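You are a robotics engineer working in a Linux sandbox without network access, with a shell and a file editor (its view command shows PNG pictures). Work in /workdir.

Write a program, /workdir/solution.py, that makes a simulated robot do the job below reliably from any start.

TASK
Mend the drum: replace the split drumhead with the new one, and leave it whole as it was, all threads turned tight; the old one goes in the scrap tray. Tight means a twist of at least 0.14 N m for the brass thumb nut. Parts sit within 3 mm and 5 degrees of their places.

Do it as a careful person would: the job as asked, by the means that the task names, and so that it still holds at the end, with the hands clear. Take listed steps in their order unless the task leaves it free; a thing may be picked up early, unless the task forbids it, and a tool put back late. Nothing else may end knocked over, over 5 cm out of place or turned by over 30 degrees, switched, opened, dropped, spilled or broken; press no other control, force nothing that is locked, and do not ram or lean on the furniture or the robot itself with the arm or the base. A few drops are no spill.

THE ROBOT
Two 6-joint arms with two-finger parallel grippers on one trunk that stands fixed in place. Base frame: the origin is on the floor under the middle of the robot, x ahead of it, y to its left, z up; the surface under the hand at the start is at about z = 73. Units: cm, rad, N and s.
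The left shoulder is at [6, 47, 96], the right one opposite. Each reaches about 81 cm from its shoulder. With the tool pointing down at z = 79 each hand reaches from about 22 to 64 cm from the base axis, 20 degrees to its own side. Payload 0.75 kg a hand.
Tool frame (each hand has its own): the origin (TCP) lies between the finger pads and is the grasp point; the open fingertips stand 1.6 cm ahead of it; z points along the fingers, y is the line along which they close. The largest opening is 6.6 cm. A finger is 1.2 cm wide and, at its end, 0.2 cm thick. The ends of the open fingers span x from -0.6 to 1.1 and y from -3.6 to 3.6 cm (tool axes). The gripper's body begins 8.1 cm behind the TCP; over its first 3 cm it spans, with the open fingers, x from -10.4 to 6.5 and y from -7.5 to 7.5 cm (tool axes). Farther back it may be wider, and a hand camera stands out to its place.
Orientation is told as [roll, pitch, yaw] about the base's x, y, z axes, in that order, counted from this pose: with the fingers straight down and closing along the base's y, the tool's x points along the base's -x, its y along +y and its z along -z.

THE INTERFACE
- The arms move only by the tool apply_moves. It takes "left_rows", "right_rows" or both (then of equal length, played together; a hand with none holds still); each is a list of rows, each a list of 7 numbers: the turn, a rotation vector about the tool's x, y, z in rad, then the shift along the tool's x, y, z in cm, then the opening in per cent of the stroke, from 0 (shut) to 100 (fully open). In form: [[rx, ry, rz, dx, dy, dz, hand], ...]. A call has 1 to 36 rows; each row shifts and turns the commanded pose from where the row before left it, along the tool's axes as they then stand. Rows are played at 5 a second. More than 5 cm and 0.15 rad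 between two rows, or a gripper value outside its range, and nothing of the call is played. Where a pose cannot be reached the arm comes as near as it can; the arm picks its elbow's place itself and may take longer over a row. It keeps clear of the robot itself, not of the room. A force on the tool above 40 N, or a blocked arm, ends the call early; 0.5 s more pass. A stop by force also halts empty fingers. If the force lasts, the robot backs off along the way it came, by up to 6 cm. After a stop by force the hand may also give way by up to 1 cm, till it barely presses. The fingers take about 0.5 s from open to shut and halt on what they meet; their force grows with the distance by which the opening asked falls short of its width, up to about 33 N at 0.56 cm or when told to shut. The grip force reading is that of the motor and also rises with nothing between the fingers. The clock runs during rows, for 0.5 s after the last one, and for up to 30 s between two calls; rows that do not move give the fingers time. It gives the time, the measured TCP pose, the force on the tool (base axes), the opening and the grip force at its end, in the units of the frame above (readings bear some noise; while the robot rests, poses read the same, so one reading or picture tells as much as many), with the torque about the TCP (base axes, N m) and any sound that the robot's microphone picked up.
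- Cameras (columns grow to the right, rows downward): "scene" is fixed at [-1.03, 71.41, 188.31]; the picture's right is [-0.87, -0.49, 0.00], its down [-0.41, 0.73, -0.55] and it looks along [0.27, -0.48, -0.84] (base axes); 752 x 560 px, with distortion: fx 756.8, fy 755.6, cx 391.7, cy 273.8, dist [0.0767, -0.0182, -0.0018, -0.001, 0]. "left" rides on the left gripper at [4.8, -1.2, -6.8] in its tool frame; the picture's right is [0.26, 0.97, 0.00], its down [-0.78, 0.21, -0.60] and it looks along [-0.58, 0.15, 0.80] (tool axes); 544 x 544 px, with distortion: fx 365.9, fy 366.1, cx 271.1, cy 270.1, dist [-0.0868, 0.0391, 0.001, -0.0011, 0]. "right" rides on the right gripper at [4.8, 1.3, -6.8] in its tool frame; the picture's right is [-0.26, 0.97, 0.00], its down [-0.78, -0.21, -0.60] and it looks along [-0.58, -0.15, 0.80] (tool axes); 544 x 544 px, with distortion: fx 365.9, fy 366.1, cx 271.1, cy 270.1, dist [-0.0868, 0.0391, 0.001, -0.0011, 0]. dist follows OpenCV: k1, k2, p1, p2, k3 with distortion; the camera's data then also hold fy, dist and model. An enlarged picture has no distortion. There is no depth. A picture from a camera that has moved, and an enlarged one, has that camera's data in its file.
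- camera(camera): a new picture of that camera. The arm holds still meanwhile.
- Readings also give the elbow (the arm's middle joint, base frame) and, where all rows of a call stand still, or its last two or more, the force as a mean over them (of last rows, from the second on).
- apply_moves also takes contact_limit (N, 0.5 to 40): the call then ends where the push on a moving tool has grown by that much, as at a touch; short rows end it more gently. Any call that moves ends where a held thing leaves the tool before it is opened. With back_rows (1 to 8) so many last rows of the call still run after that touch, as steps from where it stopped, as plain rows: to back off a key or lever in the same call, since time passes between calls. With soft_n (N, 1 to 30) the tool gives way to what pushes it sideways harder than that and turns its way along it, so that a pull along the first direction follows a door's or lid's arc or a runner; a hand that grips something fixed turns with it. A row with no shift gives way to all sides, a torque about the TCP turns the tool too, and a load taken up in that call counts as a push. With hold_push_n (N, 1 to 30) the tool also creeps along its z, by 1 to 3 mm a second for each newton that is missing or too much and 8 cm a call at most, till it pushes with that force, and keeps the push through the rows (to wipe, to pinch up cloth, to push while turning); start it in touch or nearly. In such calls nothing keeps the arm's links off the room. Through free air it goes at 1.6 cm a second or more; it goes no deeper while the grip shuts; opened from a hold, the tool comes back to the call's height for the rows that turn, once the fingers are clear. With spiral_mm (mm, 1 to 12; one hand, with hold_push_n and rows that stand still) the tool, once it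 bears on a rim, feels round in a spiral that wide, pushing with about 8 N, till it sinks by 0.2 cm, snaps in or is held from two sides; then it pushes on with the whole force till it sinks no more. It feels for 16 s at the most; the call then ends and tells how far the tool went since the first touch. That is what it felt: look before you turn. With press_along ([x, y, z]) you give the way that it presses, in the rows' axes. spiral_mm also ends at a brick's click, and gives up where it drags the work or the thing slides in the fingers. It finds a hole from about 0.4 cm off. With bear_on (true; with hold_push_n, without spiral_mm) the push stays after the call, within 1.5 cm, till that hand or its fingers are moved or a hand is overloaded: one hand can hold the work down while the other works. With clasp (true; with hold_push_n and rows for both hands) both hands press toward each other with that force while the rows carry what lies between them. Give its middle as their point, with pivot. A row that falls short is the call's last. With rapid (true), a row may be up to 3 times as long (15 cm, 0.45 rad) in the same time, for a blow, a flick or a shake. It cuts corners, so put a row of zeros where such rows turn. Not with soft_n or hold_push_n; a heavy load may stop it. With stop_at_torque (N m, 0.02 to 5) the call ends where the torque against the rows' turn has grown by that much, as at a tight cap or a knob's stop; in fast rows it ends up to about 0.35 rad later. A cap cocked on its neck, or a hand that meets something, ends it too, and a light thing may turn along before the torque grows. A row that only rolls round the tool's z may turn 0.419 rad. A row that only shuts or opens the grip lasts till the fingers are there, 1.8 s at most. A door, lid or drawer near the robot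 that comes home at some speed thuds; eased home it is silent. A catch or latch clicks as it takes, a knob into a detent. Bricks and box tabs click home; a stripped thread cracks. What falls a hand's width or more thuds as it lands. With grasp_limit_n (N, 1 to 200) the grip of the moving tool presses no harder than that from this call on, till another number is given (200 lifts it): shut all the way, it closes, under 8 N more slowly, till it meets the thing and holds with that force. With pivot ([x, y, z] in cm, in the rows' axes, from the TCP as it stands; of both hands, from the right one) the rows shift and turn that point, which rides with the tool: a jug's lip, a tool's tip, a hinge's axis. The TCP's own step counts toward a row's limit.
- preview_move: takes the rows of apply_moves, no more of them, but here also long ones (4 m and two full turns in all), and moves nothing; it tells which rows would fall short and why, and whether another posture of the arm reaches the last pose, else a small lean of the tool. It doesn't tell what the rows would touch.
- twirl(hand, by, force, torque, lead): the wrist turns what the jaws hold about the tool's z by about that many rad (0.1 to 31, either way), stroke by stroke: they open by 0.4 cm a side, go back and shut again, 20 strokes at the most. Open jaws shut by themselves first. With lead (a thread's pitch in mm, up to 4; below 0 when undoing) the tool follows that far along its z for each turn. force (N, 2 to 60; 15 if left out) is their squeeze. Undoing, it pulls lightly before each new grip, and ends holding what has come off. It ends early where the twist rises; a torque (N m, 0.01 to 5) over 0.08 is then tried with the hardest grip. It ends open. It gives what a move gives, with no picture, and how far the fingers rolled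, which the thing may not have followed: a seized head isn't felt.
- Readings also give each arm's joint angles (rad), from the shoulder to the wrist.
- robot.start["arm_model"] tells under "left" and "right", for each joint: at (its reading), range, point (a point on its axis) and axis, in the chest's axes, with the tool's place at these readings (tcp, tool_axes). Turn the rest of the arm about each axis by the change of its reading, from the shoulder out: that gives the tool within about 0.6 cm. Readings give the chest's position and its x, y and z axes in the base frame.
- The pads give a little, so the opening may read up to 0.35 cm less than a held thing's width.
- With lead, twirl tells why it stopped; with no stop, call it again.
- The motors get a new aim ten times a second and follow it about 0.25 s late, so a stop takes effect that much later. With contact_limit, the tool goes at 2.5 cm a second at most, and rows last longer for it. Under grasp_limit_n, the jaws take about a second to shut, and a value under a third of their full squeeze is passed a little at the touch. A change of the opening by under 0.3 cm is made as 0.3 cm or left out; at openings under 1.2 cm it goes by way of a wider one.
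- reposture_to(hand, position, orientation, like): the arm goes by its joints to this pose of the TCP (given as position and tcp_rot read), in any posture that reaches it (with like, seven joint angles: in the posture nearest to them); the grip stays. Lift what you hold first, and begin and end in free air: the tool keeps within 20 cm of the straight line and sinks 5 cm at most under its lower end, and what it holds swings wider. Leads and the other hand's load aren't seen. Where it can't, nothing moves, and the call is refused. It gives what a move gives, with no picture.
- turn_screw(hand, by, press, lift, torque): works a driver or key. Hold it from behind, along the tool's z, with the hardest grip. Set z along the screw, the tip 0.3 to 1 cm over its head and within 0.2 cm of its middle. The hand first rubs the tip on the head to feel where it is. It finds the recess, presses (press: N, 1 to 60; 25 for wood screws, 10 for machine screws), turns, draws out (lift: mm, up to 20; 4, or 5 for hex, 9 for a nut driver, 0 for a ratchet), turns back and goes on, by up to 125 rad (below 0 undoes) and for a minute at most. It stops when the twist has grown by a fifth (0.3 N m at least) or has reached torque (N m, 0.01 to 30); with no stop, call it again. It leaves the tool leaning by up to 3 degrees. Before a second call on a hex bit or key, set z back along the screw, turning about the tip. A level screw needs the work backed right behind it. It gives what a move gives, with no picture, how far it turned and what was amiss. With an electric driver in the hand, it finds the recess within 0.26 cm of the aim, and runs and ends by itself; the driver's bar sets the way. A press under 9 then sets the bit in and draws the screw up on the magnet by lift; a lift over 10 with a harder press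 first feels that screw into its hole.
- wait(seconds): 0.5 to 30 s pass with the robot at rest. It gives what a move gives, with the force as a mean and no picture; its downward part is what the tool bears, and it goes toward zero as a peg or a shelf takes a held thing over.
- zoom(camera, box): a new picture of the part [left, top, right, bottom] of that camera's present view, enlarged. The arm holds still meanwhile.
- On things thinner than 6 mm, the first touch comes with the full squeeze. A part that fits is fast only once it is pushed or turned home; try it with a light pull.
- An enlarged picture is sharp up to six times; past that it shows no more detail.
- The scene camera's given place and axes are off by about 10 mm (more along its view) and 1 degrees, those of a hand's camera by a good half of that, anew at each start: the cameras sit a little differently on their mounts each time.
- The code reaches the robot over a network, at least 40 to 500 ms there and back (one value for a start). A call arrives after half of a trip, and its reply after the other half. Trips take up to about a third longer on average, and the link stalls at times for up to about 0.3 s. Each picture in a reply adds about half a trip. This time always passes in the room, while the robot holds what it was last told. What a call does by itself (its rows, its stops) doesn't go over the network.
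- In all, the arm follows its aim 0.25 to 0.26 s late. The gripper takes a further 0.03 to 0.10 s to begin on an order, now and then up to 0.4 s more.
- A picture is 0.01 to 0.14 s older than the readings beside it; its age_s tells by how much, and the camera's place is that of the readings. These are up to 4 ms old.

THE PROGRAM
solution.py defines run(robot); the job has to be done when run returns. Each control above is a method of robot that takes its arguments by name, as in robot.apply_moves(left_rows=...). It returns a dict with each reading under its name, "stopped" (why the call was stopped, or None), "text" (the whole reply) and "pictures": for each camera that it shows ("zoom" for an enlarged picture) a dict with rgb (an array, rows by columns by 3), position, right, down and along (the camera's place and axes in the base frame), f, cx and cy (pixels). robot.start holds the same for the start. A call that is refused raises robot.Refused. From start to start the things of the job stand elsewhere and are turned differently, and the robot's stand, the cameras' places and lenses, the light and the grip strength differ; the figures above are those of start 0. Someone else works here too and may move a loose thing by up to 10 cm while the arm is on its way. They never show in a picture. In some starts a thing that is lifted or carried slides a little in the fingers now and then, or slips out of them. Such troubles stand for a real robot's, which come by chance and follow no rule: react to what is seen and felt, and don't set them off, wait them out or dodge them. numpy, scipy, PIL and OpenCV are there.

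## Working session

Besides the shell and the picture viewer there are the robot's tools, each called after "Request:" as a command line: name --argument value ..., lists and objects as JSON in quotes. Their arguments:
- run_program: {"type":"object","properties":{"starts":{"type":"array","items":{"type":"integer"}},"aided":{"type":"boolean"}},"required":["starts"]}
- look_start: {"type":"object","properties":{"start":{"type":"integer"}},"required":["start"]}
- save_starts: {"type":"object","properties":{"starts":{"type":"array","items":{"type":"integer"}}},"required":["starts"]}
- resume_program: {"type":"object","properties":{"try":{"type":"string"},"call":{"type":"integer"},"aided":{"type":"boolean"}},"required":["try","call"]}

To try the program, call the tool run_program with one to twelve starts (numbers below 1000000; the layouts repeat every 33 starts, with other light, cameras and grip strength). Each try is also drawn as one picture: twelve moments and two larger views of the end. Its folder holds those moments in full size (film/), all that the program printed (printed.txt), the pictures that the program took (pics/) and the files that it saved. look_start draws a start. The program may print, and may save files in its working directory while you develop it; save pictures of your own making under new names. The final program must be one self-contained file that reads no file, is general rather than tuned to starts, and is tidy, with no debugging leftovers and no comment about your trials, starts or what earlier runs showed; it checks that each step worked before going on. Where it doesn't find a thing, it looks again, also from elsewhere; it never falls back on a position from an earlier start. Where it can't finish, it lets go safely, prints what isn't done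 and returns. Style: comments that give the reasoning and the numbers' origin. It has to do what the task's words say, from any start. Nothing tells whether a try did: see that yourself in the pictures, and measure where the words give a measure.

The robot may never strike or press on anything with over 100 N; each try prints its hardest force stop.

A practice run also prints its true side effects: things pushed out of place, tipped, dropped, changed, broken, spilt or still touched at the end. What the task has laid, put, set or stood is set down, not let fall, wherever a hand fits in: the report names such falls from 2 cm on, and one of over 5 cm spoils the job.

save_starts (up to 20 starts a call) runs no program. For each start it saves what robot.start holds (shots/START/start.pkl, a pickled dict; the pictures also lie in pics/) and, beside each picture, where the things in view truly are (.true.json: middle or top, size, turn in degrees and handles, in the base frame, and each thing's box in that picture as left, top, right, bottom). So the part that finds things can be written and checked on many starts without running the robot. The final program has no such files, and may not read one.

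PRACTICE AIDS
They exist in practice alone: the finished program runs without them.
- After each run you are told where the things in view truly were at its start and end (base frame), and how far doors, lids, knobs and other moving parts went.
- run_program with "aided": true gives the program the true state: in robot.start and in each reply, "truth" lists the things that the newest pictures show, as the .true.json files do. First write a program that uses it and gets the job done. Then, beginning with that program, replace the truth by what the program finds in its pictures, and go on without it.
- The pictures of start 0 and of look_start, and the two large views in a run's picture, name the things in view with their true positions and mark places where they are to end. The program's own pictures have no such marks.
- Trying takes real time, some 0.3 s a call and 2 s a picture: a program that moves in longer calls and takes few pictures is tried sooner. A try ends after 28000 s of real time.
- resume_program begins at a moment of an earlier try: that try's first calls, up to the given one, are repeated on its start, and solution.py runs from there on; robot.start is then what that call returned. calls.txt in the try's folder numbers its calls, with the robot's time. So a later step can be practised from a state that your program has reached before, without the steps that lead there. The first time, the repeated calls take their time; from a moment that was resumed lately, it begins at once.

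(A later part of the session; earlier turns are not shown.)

```bash
cd /workdir; ls; wc -l parts/*; cat dev/build.py; cat dev/none.py
```

```text
dev
parts
pics
runs
shots
solution.py
start0
   132 parts/00_base.py
   232 parts/10_vision.py
   164 parts/15_models.py
   108 parts/17_find.py
    72 parts/18_bench.py
   260 parts/20_arm.py
    66 parts/30_calib.py
   233 parts/40_workshop.py
   129 parts/50_shift.py
   288 parts/55_loose.py
   181 parts/60_nuts.py
   213 parts/70_hoop.py
   362 parts/75_heads.py
   211 parts/80_tighten.py
    66 parts/90_run.py
  2717 total
import sys,glob,base64,zlib,re
# usage: build.py [dev files...] [checkpoint.pkl]
src=''.join(open(f).read() for f in sorted(glob.glob('/workdir/parts/*.py')))
def ck_time(c):
    n=int(re.search(r'ck(\d+)',c)[1]); log=open(c.rsplit('/',1)[0]+'/log.txt').read()
    return float(re.search(r'== checkpoint %d t ([\d.]+)'%n,log)[1])
args=sys.argv[1:]
if args:
    ck=[a for a in args if a.endswith('.pkl')]
    src+=open('/workdir/dev/dbg.py').read()
    src+='\nCK = %r\n'%({ck_time(c): base64.b64encode(zlib.compress(open(c,'rb').read())) for c in ck} if ck else None)
    src+=''.join(open(a).read() for a in args if a.endswith('.py'))
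else:
    src=''.join(l for l in src.splitlines(True) if not l.rstrip().endswith('#dbg'))
compile(src,'solution.py','exec')
open('/workdir/solution.py','w').write(src)
```

```bash
cd /workdir; cat parts/80_tighten.py
```

```text
# ---------------------------------------------------------------- the nuts, back on

CAUGHT = THREAD - PITCH / 2  # a nut's height once its thread has caught, to within half a turn
TOUCH = 0.08       # it is first run down to this far over its ear, by counting the turns
TIGHT = 0.14       # N m, from the task
WRIST_DRAG = 0.05  # what the wrist reads while it turns a free nut, and also how much readings scatter
JERK, STALL = 0.25, 7  # so many jerks of so many rad beyond that twist bring a nut to a standstill
STUD_FREE = STUD_TOP - EAR_TOP
# A nut finds its stud from 1 mm off; after a miss the aim moves by about that much (tool axes).
AIMS = np.array([(0, 0, 0), (0, 0, 0), (0.12, 0, 0), (-0.12, 0, 0), (0, 0.15, 0), (0, -0.15, 0)])


class Tightening(Heads):

    def bare_stud(self, arm, k):
        """Take the held nut over stud k, high enough for the camera to see the ear past it.
        Returns the ear's pose about the stud, or None."""
        ear = self.drum.T @ flat(*stud(k)[:2], EAR_TOP, k * math.pi / 3)
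        q = arm.posture(arm.upright(ear[:3, 3] + UP * (5.3 + TIP), -math.pi / 2) @ pose([-0.6, 0, 0]))
        if q is None:
            return None
        self.go(arm, q)
        shot = arm.picture()
        if not self.see_held_nut(arm, shot):
            return None
        fit = match([arm.masked(shot)], EAR, ear, tilt=0.002, rise=0.15, step=0.12)
        keep(shot, 'ear', (EAR, fit.T)); LOG('ear', round(fit.share, 2), fit.count, untwist(inv(ear) @ fit.T))  #dbg
        if fit.share < 0.65 or fit.count < 30:
            return None
        found = search_edges([shot], STUD_END, fit.T, lattice((0.2, 0.02), (0.2, 0.02)), blur=0.7)
        end = fit_edges([shot], STUD_END, found, [0.1, 0.1, 0.01, 0.002, 0.002, 1e-4], (2, 2))
        keep(shot, 'stud', (STUD_END, end.T)); LOG('stud', round(end.share, 2), end.count, untwist(inv(fit.T) @ end.T)[:3])  #dbg
        self.drum.T = shifted(self.drum.T, (fit.T - ear)[:3, 3] * [1, 1, 0])
        return (end if end.share > 0.6 else fit).T

    def on_stud(self, arm, k):
        """Whether the held nut has gone down on stud k, and not beside it. On the stud it may have
        drawn the drum along, so the ear is looked for under the nut."""
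        foot, before = apply(arm.T, arm.nut), self.drum.T
        self.drum.T = shifted(before, (foot - apply(before, stud(k))) * [1, 1, 0])
        ear = self.see_ear(k, arm.look())
        LOG('on?', None if ear is None else (foot - ear[:3, 3]), near_truth(arm.robot, 'nut', arm.T), brief(arm.robot, 'shell')[9:])  #dbg
        if ear is None:
            self.drum.T = before
            return False
        return norm((foot - ear[:3, 3])[:2]) < 0.45  # beside the stud it is 0.8 off at least

    def start_nut(self, arm, k, aside):
        """Set the held nut on stud k, aiming so far aside, and turn it till its thread catches; False
        where it did not go on. It is turned forward only: one that has just caught takes the drum
        along when it is turned back."""
        ear = self.bare_stud(arm, k)
        if ear is None:
            if holds_nut(arm):
                self.locate(self.drum, self.drum_shape, "drum", arm)
            return False

        def height():
            return apply(arm.T, arm.nut)[2] - ear[2, 3]

        top = arm.plumb(ear[:3, 3] + UP * STUD_FREE) @ pose(aside - arm.nut)
        onward = arm.sinking(arm.nut)[1]
        arm.move(shifted(top, -onward * 1.3), step=1.0)
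        arm.move(shifted(top, -onward * 0.6), step=0.3)
        arm.settle(shifted(top, -onward * 0.45), (0.06, 0.06, 0.2), point=arm.nut, onward=onward)
        arm.sink(height() - THREAD - 0.1)
        h1, o1 = height(), apply(inv(top), apply(arm.T, arm.nut))[:2] - arm.nut[:2]  #dbg
        if height() > STUD_FREE - 0.2:
            arm.bear_down(2, hold_push_n=3, spiral_mm=4)
        LOG('sunk', arm.side, aside[:2], o1, 'h', np.array([h1, height()]), arm.nut)  #dbg
        if not (THREAD - 0.3 < height() < STUD_FREE - 0.15 and holds_nut(arm) and self.on_stud(arm, k)):
            arm.rise(2.5, 0.4)
            return False
        arm.roll(ROLL - arm.rolled, pace=0.3)
        if holds_nut(arm):
            self.on_stud(arm, k)
        self.nuts[k] = CAUGHT
        self.let_go(arm, NUT_OPEN)
        return True

    def check_count(self, arm, k):
        """Wind the wrist back, and gauge the nut on the way from two opposite sides: the hoop now has
        play on the studs, and one view takes a nut that stands off its hole for higher or lower. The
        gauge errs by up to a turn, so it overrules the count only where the nut has clearly not followed."""
        counted, lifts = self.nuts[k], []
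        for rolled in (math.pi - ROLL, -ROLL):
            self.wind_back(arm, rolled)
            ear = self.gauge_nut(arm, k)
            if ear is None:
                break
            lifts.append(self.nuts[k])
        self.nuts[k] = np.mean(lifts) if ear is not None and np.mean(lifts) > counted + 2 * PITCH else counted
        LOG('gauged', round(counted, 3), np.array(lifts))  #dbg
        return ear

    def run_down(self, arm, k):
        """With the open fingers about the nut: turn it down till it all but touches the ear. Any
        farther, and a nut with none opposite it would lever the hoop up, eight times as far."""
        for _ in range(10):
            ear = self.check_count(arm, k)
            if ear is None or not self.pinch_nut(arm, k, ear, RUN_FORCE):
                return False
            if self.nuts[k] > THREAD - PITCH:
                arm.sink(0.25)  # so that the thread catches
            before, wanted = arm.rolled, (self.nuts[k] - TOUCH) / PITCH * 2 * math.pi
            stopped = arm.roll(min(wanted, ROLL - before), stop_at_torque=0.07)
            LOG('run', 0, round(self.nuts[k], 3), bool(stopped), round(arm.rolled - before, 2), arm.reply[arm.side + '_moment'][2], arm.width, near_truth(arm.robot, 'nut', arm.T), brief(arm.robot, 'shell', 'hoop'))  #dbg
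            self.nuts[k] -= PITCH * (arm.rolled - before) / (2 * math.pi)
            if not holds_nut(arm):
                return False
            if self.nuts[k] < TOUCH + (2 * PITCH if stopped else 0.02):
                self.nuts[k] = TOUCH
                return True
        return False

    def put_nut_on(self, arm, k):
        """Fetch stud k's nut and run it down, or leave things so that this can be tried again."""
        if k not in self.nuts:
            if not self.fetch_nut(arm, k):
                return
            if not any(holds_nut(arm) and self.start_nut(arm, k, aside) for aside in AIMS):
                if holds_nut(arm):
                    self.park_nut(arm, k)  # for a fresh grip
                elif self.drum.gap(arm.T[:3, 3]) > 3:
                    self.retrieve(k, arm.T[:3, 3])
                else:
                    self.nuts[k] = THREAD
                    self.give_up_on(arm, k)
                return
        if self.straddle(arm, k, math.pi - ROLL):  # anew, as the strained arm springs aside when it lets go
            if self.run_down(arm, k):
                self.let_go(arm, NUT_OPEN)
            else:
                self.give_up_on(arm, k)

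    def put_nuts_on(self):
        for _ in range(24):
            self.locate(self.drum, self.drum_shape, "drum")
            hands = {k: self.arms for k in self.nuts if self.nuts[k] > TOUCH + PITCH / 2}
            hands.update({k: [a for a in self.arms if a.distance(nut.at) < REACH] for k, nut in self.parked.items()})
            if not hands:
                return
            if not self.in_reach(hands):
                self.bring_in_reach(hands)
                continue
            k, arm = self.in_reach(hands)[-1]  # the drum creeps, and the farthest may get out of reach
            LOG('#### nut on', k, arm.side, arm.robot.t)  #dbg
            self.put_nut_on(arm, k)
            checkpoint(self, f'nut {k} on')  #dbg
        raise Trouble("a nut does not go on")

    def turn_home(self, arm, k, owed):
        """Turn a seated nut on in jerks till it stalls: the whole drum then turns along on the table,
        or the hardest grip slips, and either takes over 0.2 N m. A stop on torque is no use here, as the
        wrist overshoots, comes back and undoes the nut. Returns how many hard jerks are still owed."""
        while owed and arm.rolled < ROLL - JERK:
            before = self.drum.T
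            if arm.roll(JERK) or not holds_nut(arm):
                break
            owed -= arm.reply[arm.side + "_moment"][2] > TIGHT + WRIST_DRAG
            LOG('  jerk', round(arm.rolled, 3), arm.reply[arm.side + "_moment"][2], arm.width, rel_yaw(arm))  #dbg
            if self.see_ear(k, arm.look(), 0.06, 0.33) is None:
                break
            if bearing((inv(before) @ self.drum.T)[:3, 0]) < -JERK / 2:
                return 0
        return owed

    def tighten(self, arm, k, owed, seated):
        """Turn a nut to its seat with the light grip, then home with the hard one."""
        if not self.straddle(arm, k, -ROLL):
            return owed
        for _ in range(5):
            ear = self.gauge_nut(arm, k)
            if ear is None or not self.pinch_nut(arm, k, ear, HARD if seated else RUN_FORCE):
                break
            if seated:
                LOG('seat', True, 0, 0, arm.width, rel_yaw(arm))  #dbg
                owed = self.turn_home(arm, k, owed)
                break
            before = arm.rolled
            seated = bool(arm.roll(ROLL - before, pace=0.3, stop_at_torque=0.07))
            LOG('seat', seated, round(self.nuts[k], 3), round(arm.rolled - before, 2), arm.width, rel_yaw(arm))  #dbg
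            self.nuts[k] -= PITCH * (arm.rolled - before) / (2 * math.pi)
            self.wind_back(arm, -ROLL)
        along = -self.leave_stud(arm, k)
        LOG('along', owed, round(along, 2))  #dbg
        return owed

    def tighten_round(self, seated):
        self.locate(self.drum, self.drum_shape, "drum")
        owed = dict.fromkeys(range(6), STALL)
        for _ in range(22):
            hands = {k: self.arms for k in owed if owed[k]}
            if not hands:
                return
            if not self.in_reach(hands):
                self.bring_in_reach(hands)
                continue
            k, arm = self.in_reach(hands)[-1]
            LOG('#### tighten', k, arm.side, arm.robot.t)  #dbg
            owed[k] = self.tighten(arm, k, owed[k], seated)
        raise Trouble("a nut does not get tight")

    def tighten_nuts(self):
        """Each nut draws the hoop down a little and eases its neighbours, so they are gone round twice."""
        for seated in (False, True):
            LOG('#### round', seated)  #dbg
            self.tighten_round(seated)
            checkpoint(self, 'round')  #dbg
```

```bash
cd /workdir; cat parts/00_base.py parts/18_bench.py parts/20_arm.py
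```

```text
import math

import cv2
import numpy as np
from scipy.optimize import least_squares
from scipy.spatial.transform import Rotation

UP = np.array([0.0, 0.0, 1.0])
TOOL_DOWN = np.diag([-1.0, 1.0, -1.0])  # tool axes at roll = pitch = yaw = 0
STROKE = 6.6                            # largest opening, cm


def rot(v):
    """Rotation matrix of a rotation vector."""
    return cv2.Rodrigues(np.asarray(v, float))[0]


def rotvec(R):
    return Rotation.from_matrix(R).as_rotvec()


def pose(p=(0, 0, 0), R=None):
    T = np.eye(4)
    T[:3, 3] = p
    if R is not None:
        T[:3, :3] = R
    return T


def inv(T):
    return pose(-T[:3, :3].T @ T[:3, 3], T[:3, :3].T)


def apply(T, P):
    return np.asarray(P, float) @ T[:3, :3].T + T[:3, 3]


def twist(x):
    """Small pose change from six numbers: shift, then rotation vector."""
    return pose(x[:3], rot(x[3:6]))


def untwist(T):
    return np.r_[T[:3, 3], rotvec(T[:3, :3])]


def shifted(T, d):
    return pose(T[:3, 3] + d, T[:3, :3])


def blend(A, B, t):
    """The pose a fraction t of the straight way from A to B."""
    turn = rotvec(A[:3, :3].T @ B[:3, :3])
    return pose(A[:3, 3] + t * (B[:3, 3] - A[:3, 3]), A[:3, :3] @ rot(t * turn))


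def flat(x, y, z, yaw=0.0):
    return pose([x, y, z], rot(UP * yaw))


def levelled(T, z):
    return flat(T[0, 3], T[1, 3], z, bearing(T[:3, 0]))


def lean_of(T):
    """The angle between a pose's z axis and the vertical."""
    return math.acos(min(1.0, abs(T[2, 2])))


def downward(p, yaw):
    """Tool pose with the fingers straight down; the camera then looks toward yaw."""
    return pose(p, rot(UP * yaw) @ TOOL_DOWN)


def heading(a):
    return np.array([math.cos(a), math.sin(a), 0.0])


def bearing(v):
    return math.atan2(v[1], v[0])


def wrap(a, period=2 * math.pi):
    return (a + period / 2) % period - period / 2


def norm(v):
    return float(np.linalg.norm(v))


def unit(v):
    return v / (np.linalg.norm(v, axis=-1, keepdims=True) + 1e-12)


class Chain:
    """Kinematics of one arm from the robot's own arm model."""

    JOINTS = [0, 1, 3, 4, 5, 6]  # the model's third joint is a dummy

    def __init__(self, model, chest):
        j = self.JOINTS
        self.rest = np.array(model["at"])[j]
        self.points = np.array(model["point"])[j] + chest
        self.axes = unit(np.array(model["axis"])[j])
        self.limits = np.array(model["range"])[j]
        self.tool = pose(np.array(model["tcp"]) + chest,
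                         Rotation.from_matrix(np.array(model["tool_axes"]).T).as_matrix())
        self.shoulder = self.points[1]

    def forward(self, q):
        """Tool pose and Jacobian (base axes) at joint angles q."""
        R, t = np.eye(3), np.zeros(3)
        axes, points = np.empty((6, 3)), np.empty((6, 3))
        for i in range(6):
            axes[i], points[i] = R @ self.axes[i], R @ self.points[i] + t
            R = R @ rot(self.axes[i] * (q[i] - self.rest[i]))
            t = points[i] - R @ self.points[i]
        T = pose(t, R) @ self.tool
        return T, np.vstack([np.cross(axes, T[:3, 3] - points).T, axes.T])

    def inverse(self, T, q):
        """Joint angles near q for the tool pose T, or None."""
        q = np.array(q, float)
        for _ in range(40):
            now, J = self.forward(q)
            e = np.r_[T[:3, 3] - now[:3, 3], 20 * rotvec(T[:3, :3] @ now[:3, :3].T)]
            if norm(e) < 2e-3:
                return q
            J[3:] *= 20
            d = np.linalg.solve(J.T @ J + 1e-2 * np.eye(6), J.T @ e)
            q += d * min(1.0, 0.4 / np.abs(d).max())
        return None


# ---------------------------------------------------------------- room on the table

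PLATFORM_EDGE, PLATFORM_TOP = 19.5, 83.5  # the robot's own stand
CLUTTER_TOP = 100.0                       # whatever is not part of the job is taken to be this tall

# Corners of the gripper's rail, motor housing, camera and wrist (tool frame).
GRIPPER = np.array([[x, y, z] for xs, ys, zs in (((-2.0, 2.3), (-7.5, -4, 4, 7.5), (-7.5, -10)),
                                                 ((-11, -6), (-3, 3), (-8.5, -13.5)),
                                                 ((4, 8.5), (-3.5, 3.5), (-6, -10)),
                                                 ((-4, 4), (-4, 4), (-15, -20, -24)))
                    for x in xs for y in ys for z in zs])


class Thing:
    """Something that stands on the table: its pose, its footprint and its height."""

    def __init__(self, T, half, top, square=False):
        self.T, self.half, self.top, self.square = T, half, top, square

    @property
    def at(self):
        return self.T[:3, 3]

    def gap(self, P):
        """Level distance from the footprint to each point; below zero inside it."""
        o = (P[..., :2] - self.at[:2]) @ self.T[:2, :2]
        if not self.square:
            return np.linalg.norm(o, axis=-1) - self.half
        o = np.abs(o) - self.half
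        return np.linalg.norm(np.maximum(o, 0), axis=-1) + np.minimum(o.max(-1), 0)


class Bench:
    """The table's edges, the things of the job, and the clutter that has to be left alone."""

    def __init__(self, bare, things):
        self.things = things
        for thing in things:
            bare = bare | (thing.gap(GRID) < 3.5)  # with the strip that it hides from the cameras
        _, labels, stats, _ = cv2.connectedComponentsWithStats(
            cv2.morphologyEx(bare.astype(np.uint8), cv2.MORPH_OPEN, np.ones((9, 9))))
        top = labels == 1 + stats[1:, cv2.CC_STAT_AREA].argmax()
        # Floor of the table's colour makes bulges, so each edge is taken where most of it lies.
        columns = top[:, top.sum(0) > 40]
        self.near = max(GRID_X[int(np.percentile(columns.argmax(0), 75))], PLATFORM_EDGE + 1.5)
        rows = top[(GRID_X > self.near + 3) & (GRID_X < self.near + 35)]
        self.right = GRID_Y[int(np.percentile(rows.argmax(1), 80))]
        self.left = GRID_Y[-1 - int(np.percentile(rows[:, ::-1].argmax(1), 80))]
        clutter = ~bare & (self.from_edge(GRID) > 4)
        clutter = cv2.morphologyEx(clutter.astype(np.uint8), cv2.MORPH_OPEN, np.ones((4, 4)))
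        self.clutter = cv2.distanceTransform(1 - clutter, cv2.DIST_L2, 5) * CELL

    def from_edge(self, P):
        return np.minimum(P[..., 0] - self.near, np.minimum(P[..., 1] - self.right, self.left - P[..., 1]))

    def from_clutter(self, P):
        i = np.round((P[..., :2] - GRID[0, 0]) / CELL).astype(int)
        return self.clutter[np.clip(i[..., 0], 0, len(GRID_X) - 1), np.clip(i[..., 1], 0, len(GRID_Y) - 1)]

    def room(self, P, besides=()):
        """Level distance from each point to the nearest thing or clutter."""
        return np.min([self.from_clutter(P)] + [t.gap(P) for t in self.things if t not in besides], 0)

    def clearance(self, P, besides=()):
        """How far the nearest of the points stays from everything, over it or beside it."""
        z = P[:, 2]
        gaps = [z - TABLE, np.maximum(P[:, 0] - PLATFORM_EDGE, z - PLATFORM_TOP),
                np.maximum(self.from_clutter(P), z - CLUTTER_TOP)]
        gaps += [np.maximum(t.gap(P), z - TABLE - t.top) for t in self.things if t not in besides]
        return float(np.min(gaps))


# ---------------------------------------------------------------- the arms

class Trouble(Exception):
    """A step that did not work and could not be put right."""


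class Arm:
    """One arm, moved in true coordinates.

    Friction gives each joint a dead band: it moves only once its command leads it by BAND, and
    gravity shifts that band by SAG. Every move therefore adds the lead that its direction needs,
    and `lead` remembers where the command was left. Both tables come from stepping the joints.
    """

    BAND = np.array([0.0015, 0.012, 0.007, 0.003, 0.0035, 0.0025])
    SAG = np.array([0.0, 0.014, -0.007, 0.0, 0.006, 0.0])
    SLIP = np.array([0.0012, 0.002, 0.002, 0.003, 0.003, 0.004])  # least step a joint makes

    def __init__(self, robot, side, start):
        self.robot, self.side = robot, side
        self.sign = 1 if side == "left" else -1
        self.chain = Chain(start["arm_model"][side], np.array(start["chest position"]))
        self.chain.limits[[2, 4], 0] = 0.45, 0.1  # elbow and wrist stay bent; they are straight at 0.2 and 0
        self.offset, self.lead, self.opening = np.zeros(6), np.zeros(6), 100.0
        self.load = NOTHING  # points of what the hand holds (tool frame)
        self.nut = ORIGIN    # the foot of the nut that it last closed on (tool frame)
        self.read(start)
        self.stated_mount = inv(self.chain.forward(self.q)[0]) @ Shot(start["pictures"][side]).T
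        self.mount = self.stated_mount

    def read(self, reply):
        key = self.side + "_"
        turn = Rotation.from_euler("xyz", reply[key + "tcp_rot"]).as_matrix()
        self.q = np.array(reply[key + "joint angles"])[Chain.JOINTS]
        self.refine(pose(reply[key + "position"], turn @ TOOL_DOWN))
        self.width, self.force = reply[key + "width"], np.array(reply[key + "force"])
        self.reply = reply

    def refine(self, stated):
        """The stated pose is told more finely than the joint angles, so take them from it."""
        q = self.chain.inverse(stated, self.q)
        if q is not None and np.abs(q - self.q).max() < 0.1:
            self.q = q

    @property
    def T(self):
        return self.chain.forward(self.q + self.offset)[0]

    def call(self, control, **arguments):
        self.read(getattr(self.robot, control)(**arguments))
        if self.reply["stopped"]:
            self.lead = self.SAG.copy()  # a stop sets the command to where the arm is
        return self.reply

    def drifted(self, before, joints=slice(6)):
        """Resting joints creep or get pushed, while their command stays."""
        most = np.maximum(self.BAND, np.abs(self.lead))
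        self.lead[joints] = np.clip(self.lead + before - self.q, -most, most)[joints]

    def picture(self):
        shot, before = Shot(self.robot.camera(camera=self.side)["pictures"][self.side]), self.q
        self.refine(shot.T @ inv(self.stated_mount))
        self.drifted(before)
        shot.q, shot.T = self.q, self.T @ self.mount
        return shot

    def look(self):
        return self.masked(self.picture())

    def masked(self, shot):
        """The shot with the fingers and what they hold marked as covering the view."""
        for hull in (*finger_hulls(self.width), self.load):
            shot.hide(apply(self.T, hull))
        return shot

    def solve(self, T, q, spare=0.05):
        """Joint readings near q for the true pose T, with so much to spare of each range, or None."""
        q = self.chain.inverse(T, q + self.offset)
        if q is None:
            return None
        q = q - self.offset
        low, high = self.chain.limits.T
        return q if (q > low + spare).all() and (q < high - spare).all() else None

    def posture(self, T, spare=0.05):
        """Joint readings for T with the elbow up and the wrist bent down or aside, or None."""
        toward = self.toward(T[:3, 3] - 20 * T[:3, 2]) * self.chain.axes[0, 2]  # the wrist is 20 cm back
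        for forearm in (0.0, 1.3, -1.3):
            for roll in (0.0, 2.0, -2.0):
                q = self.solve(T, np.array([toward, 0.4, 1.4, forearm, 1.3, roll]), spare)
                if q is not None and abs(q[3]) < 2.0:
                    return q
        return None

    def through(self, poses, spare=0.05):
        """The posture for the first of the poses from which the others follow in turn, or None."""
        first = q = self.posture(poses[0], spare)
        for T in poses[1:]:
            before, q = q, None if q is None else self.solve(T, q, spare)
            if q is None or np.abs(q - before).max() > 1.0:
                return None
        return first

    def line(self, poses, step, turn):
        """Joint way points for straight lines through the poses, or None."""
        way, q, A = [], self.q, self.T
        for B in poses:
            x = untwist(inv(A) @ B)
            n = int(max(norm(x[:3]) / step, norm(x[3:]) / turn)) + 1
            for i in range(1, n + 1):
                q = self.solve(blend(A, B, i / n), q, 0.01)
                if q is None:
                    return None
                way.append(q)
            A = B
        return way

    def rows(self, way):
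        """Rows that take the joints through the way points; also the lead they end with."""
        lead, last, rows = np.clip(self.lead, -self.BAND, self.BAND), self.q.copy(), []
        A = self.chain.forward(self.q + self.lead - self.SAG)[0]
        for q in way:
            moving = np.abs(q - last) > self.SLIP / 2
            lead[moving] = (np.sign(q - last) * self.BAND)[moving]
            last[moving] = q[moving]
            B = self.chain.forward(q + lead - self.SAG)[0]
            x = untwist(inv(A) @ B)
            n = int(max(norm(x[:3]) / 4.9, norm(x[3:]) / 0.148)) + 1  # a row's limits
            for i in range(n):
                y = untwist(inv(blend(A, B, i / n)) @ blend(A, B, (i + 1) / n))
                rows.append([*map(float, y[3:]), *map(float, y[:3]), self.opening])
            A = B
        return rows, lead

    def follow(self, way, touching=False, **options):
        """Play the way points; returns why that was stopped, or None. Where they end in a touch,
        what the joints fall short by is further lead."""
        rows, self.lead = self.rows(way)
        for i in range(0, len(rows), 36):
            reply = self.call("apply_moves", **{self.side + "_rows": rows[i:i + 36]}, **options)
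            if reply["stopped"]:
                return reply["stopped"]
        if touching:
            self.lead += way[-1] - self.q
        return None

    def move(self, *poses, step=3.5, turn=0.12, width=None, **options):
        """Go in straight lines through the poses, `step` cm a row (five rows a second)."""
        way = self.line(poses, step, turn)
        if way is None:
            raise Trouble(f"the {self.side} hand cannot reach {poses[-1][:3, 3].round(1)}")
        if width is not None:
            self.opening = 100 * width / STROKE
        return self.follow(way, **options)

    def rise(self, by, step=1.0):
        """Go straight up; where that is out of reach, up and inward, or by the shoulder alone."""
        inward = -heading(self.toward(self.T[:3, 3]))
        ways = (self.line([shifted(self.T, by * (UP + slope * inward))], step, 0.12) for slope in (0, 0.3, 0.6, 1.0))
        way = next((way for way in ways if way is not None), None)
        return self.sink(-by, step) if way is None else self.follow(way)

    def swing(self, *stops, width=None, pace=1.0):
        """Go through these joint readings in straight lines of the joints."""
        way = []
        for a, b in zip((self.q,) + stops, stops):
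            travel = norm(self.chain.forward(b)[0][:3, 3] - self.chain.forward(a)[0][:3, 3])
            n = int(max(travel / 3.5, np.abs(b - a).max() / 0.12) / pace) + 1
            way += [a + (b - a) * i / n for i in range(1, n + 1)]
        if width is not None:
            self.opening = 100 * width / STROKE
        return self.follow(way)

    def settle(self, T, within=(0.1, 0.1, 0.15), angle=0.02, tries=6, point=ORIGIN, onward=None):
        """Trim until `point` (tool frame) is where T puts it, within so much along each of the
        tool's axes, or along `onward` instead of z. Joints move in small jumps, so each trim moves
        only those joints whose jump helps more than its scatter harms."""
        axes = T[:3, :3] if onward is None else np.c_[T[:3, :2], onward]
        weight = np.kron(np.eye(2), np.linalg.inv(axes)) / np.r_[within, angle, angle, 2 * angle][:, None]
        for attempt in range(tries + 1):
            now, J = self.chain.forward(self.q + self.offset)
            e = weight @ np.r_[apply(T, point) - apply(now, point), rotvec(T[:3, :3] @ now[:3, :3].T)]
            if np.abs(e).max() < 1 or attempt == tries:
                LOG('   settled', attempt, e)  #dbg
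                return np.abs(e).max() < 1
            J[:3] += np.cross(J[3:].T, now[:3, :3] @ point).T
            J = weight @ J
            options = []
            for bits in range(1, 64):
                used = np.array([bits >> i & 1 for i in range(6)], bool)
                d = np.zeros(6)
                d[used] = np.linalg.lstsq(J[:, used], e, rcond=None)[0]
                d = np.sign(d) * np.maximum(np.abs(d), self.SLIP)
                scatter = J * self.SLIP * np.where(d * self.lead < 0, 1.0, 0.5)
                options.append((norm(J @ d - e) ** 2 + (scatter[:, used] ** 2).sum(), bits, d))
            q0, l0 = self.q, self.lead  #dbg
            self.follow([self.q + min(options)[2]])
            TRIM(self.side, l0, min(options)[2], self.q - q0)  #dbg

    def sinking(self, point):
        """How the joints and `point` (tool frame) move per cm that the shoulder alone lowers it."""
        T, J = self.chain.forward(self.q + self.offset)
        v = J[:3, 1] + np.cross(J[3:, 1], T[:3, :3] @ point)
        return np.eye(6)[1] / -v[2], v / -v[2]

    def sink(self, by, step=0.15):
        """Go down with the shoulder alone: where several joints start together, each breaks loose
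        at its own moment and the tool strays by millimetres."""
        d, n = self.sinking(ORIGIN)[0] * by, math.ceil(abs(by) / step)
        return self.follow([self.q + d * (i + 1) / n for i in range(n)], touching=by > 0)

    def bear_down(self, rows, **options):
        """Let the robot itself hold a push, or feel for a hole, for so many rows."""
        self.call("apply_moves", **{self.side + "_rows": [[0.0] * 6 + [self.opening]] * rows}, **options)
        self.lead = self.SAG.copy()

    def wrist(self, rows, **options):
        """Play rows that leave the arm's other joints alone; if those get pushed, their lead changes."""
        before = self.q
        stopped = self.call("apply_moves", **{self.side + "_rows": rows}, **options)["stopped"]
        if not stopped:
            self.drifted(before, slice(5))
        return stopped

    def hand(self, width, force=None):
        self.opening = 100 * width / STROKE
        self.wrist([[0.0] * 6 + [self.opening]], **({} if force is None else {"grasp_limit_n": force}))
        return self.width

    def roll(self, angle, pace=0.41, **options):
        """Turn the wrist alone, `pace` rad a row; returns why that was stopped, or None."""
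        n = max(math.ceil(abs(angle) / pace), 1)
        return self.wrist([[0.0, 0.0, float(angle) / n, 0.0, 0.0, 0.0, self.opening]] * n, **options)

    @property
    def rolled(self):
        """The wrist's turn from its middle, counted about the tool's z."""
        return -self.sign * self.q[5]

    def upright(self, p, rolled):
        """The pose with the fingers straight down at p and the wrist rolled about that far."""
        return downward(p, self.toward(p) - rolled + self.sign * self.offset[5])

    def plumb(self, p):
        """The pose with the fingers straight down at p, turned as they are now."""
        return downward(p, bearing(-self.T[:3, 0]))

    def viewing(self, target, distance, lean, yaw=0.0, roll=0.0):
        """The tool pose that shows the target between the open fingertips."""
        R = rot(UP * self.toward(target)) @ rot([0, -lean, 0]) @ rot(UP * yaw) @ rot([roll, 0, 0]) @ TOOL_DOWN
        eye = self.mount[:3, 3]
        return pose(target - R @ (eye + distance * unit(np.array([0.5, 0, TIP]) - eye)), R)

    def toward(self, p):
        return bearing(p[:2] - self.chain.shoulder[:2])

    def distance(self, P):
        return np.linalg.norm(P[..., :2] - self.chain.shoulder[:2], axis=-1)
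```

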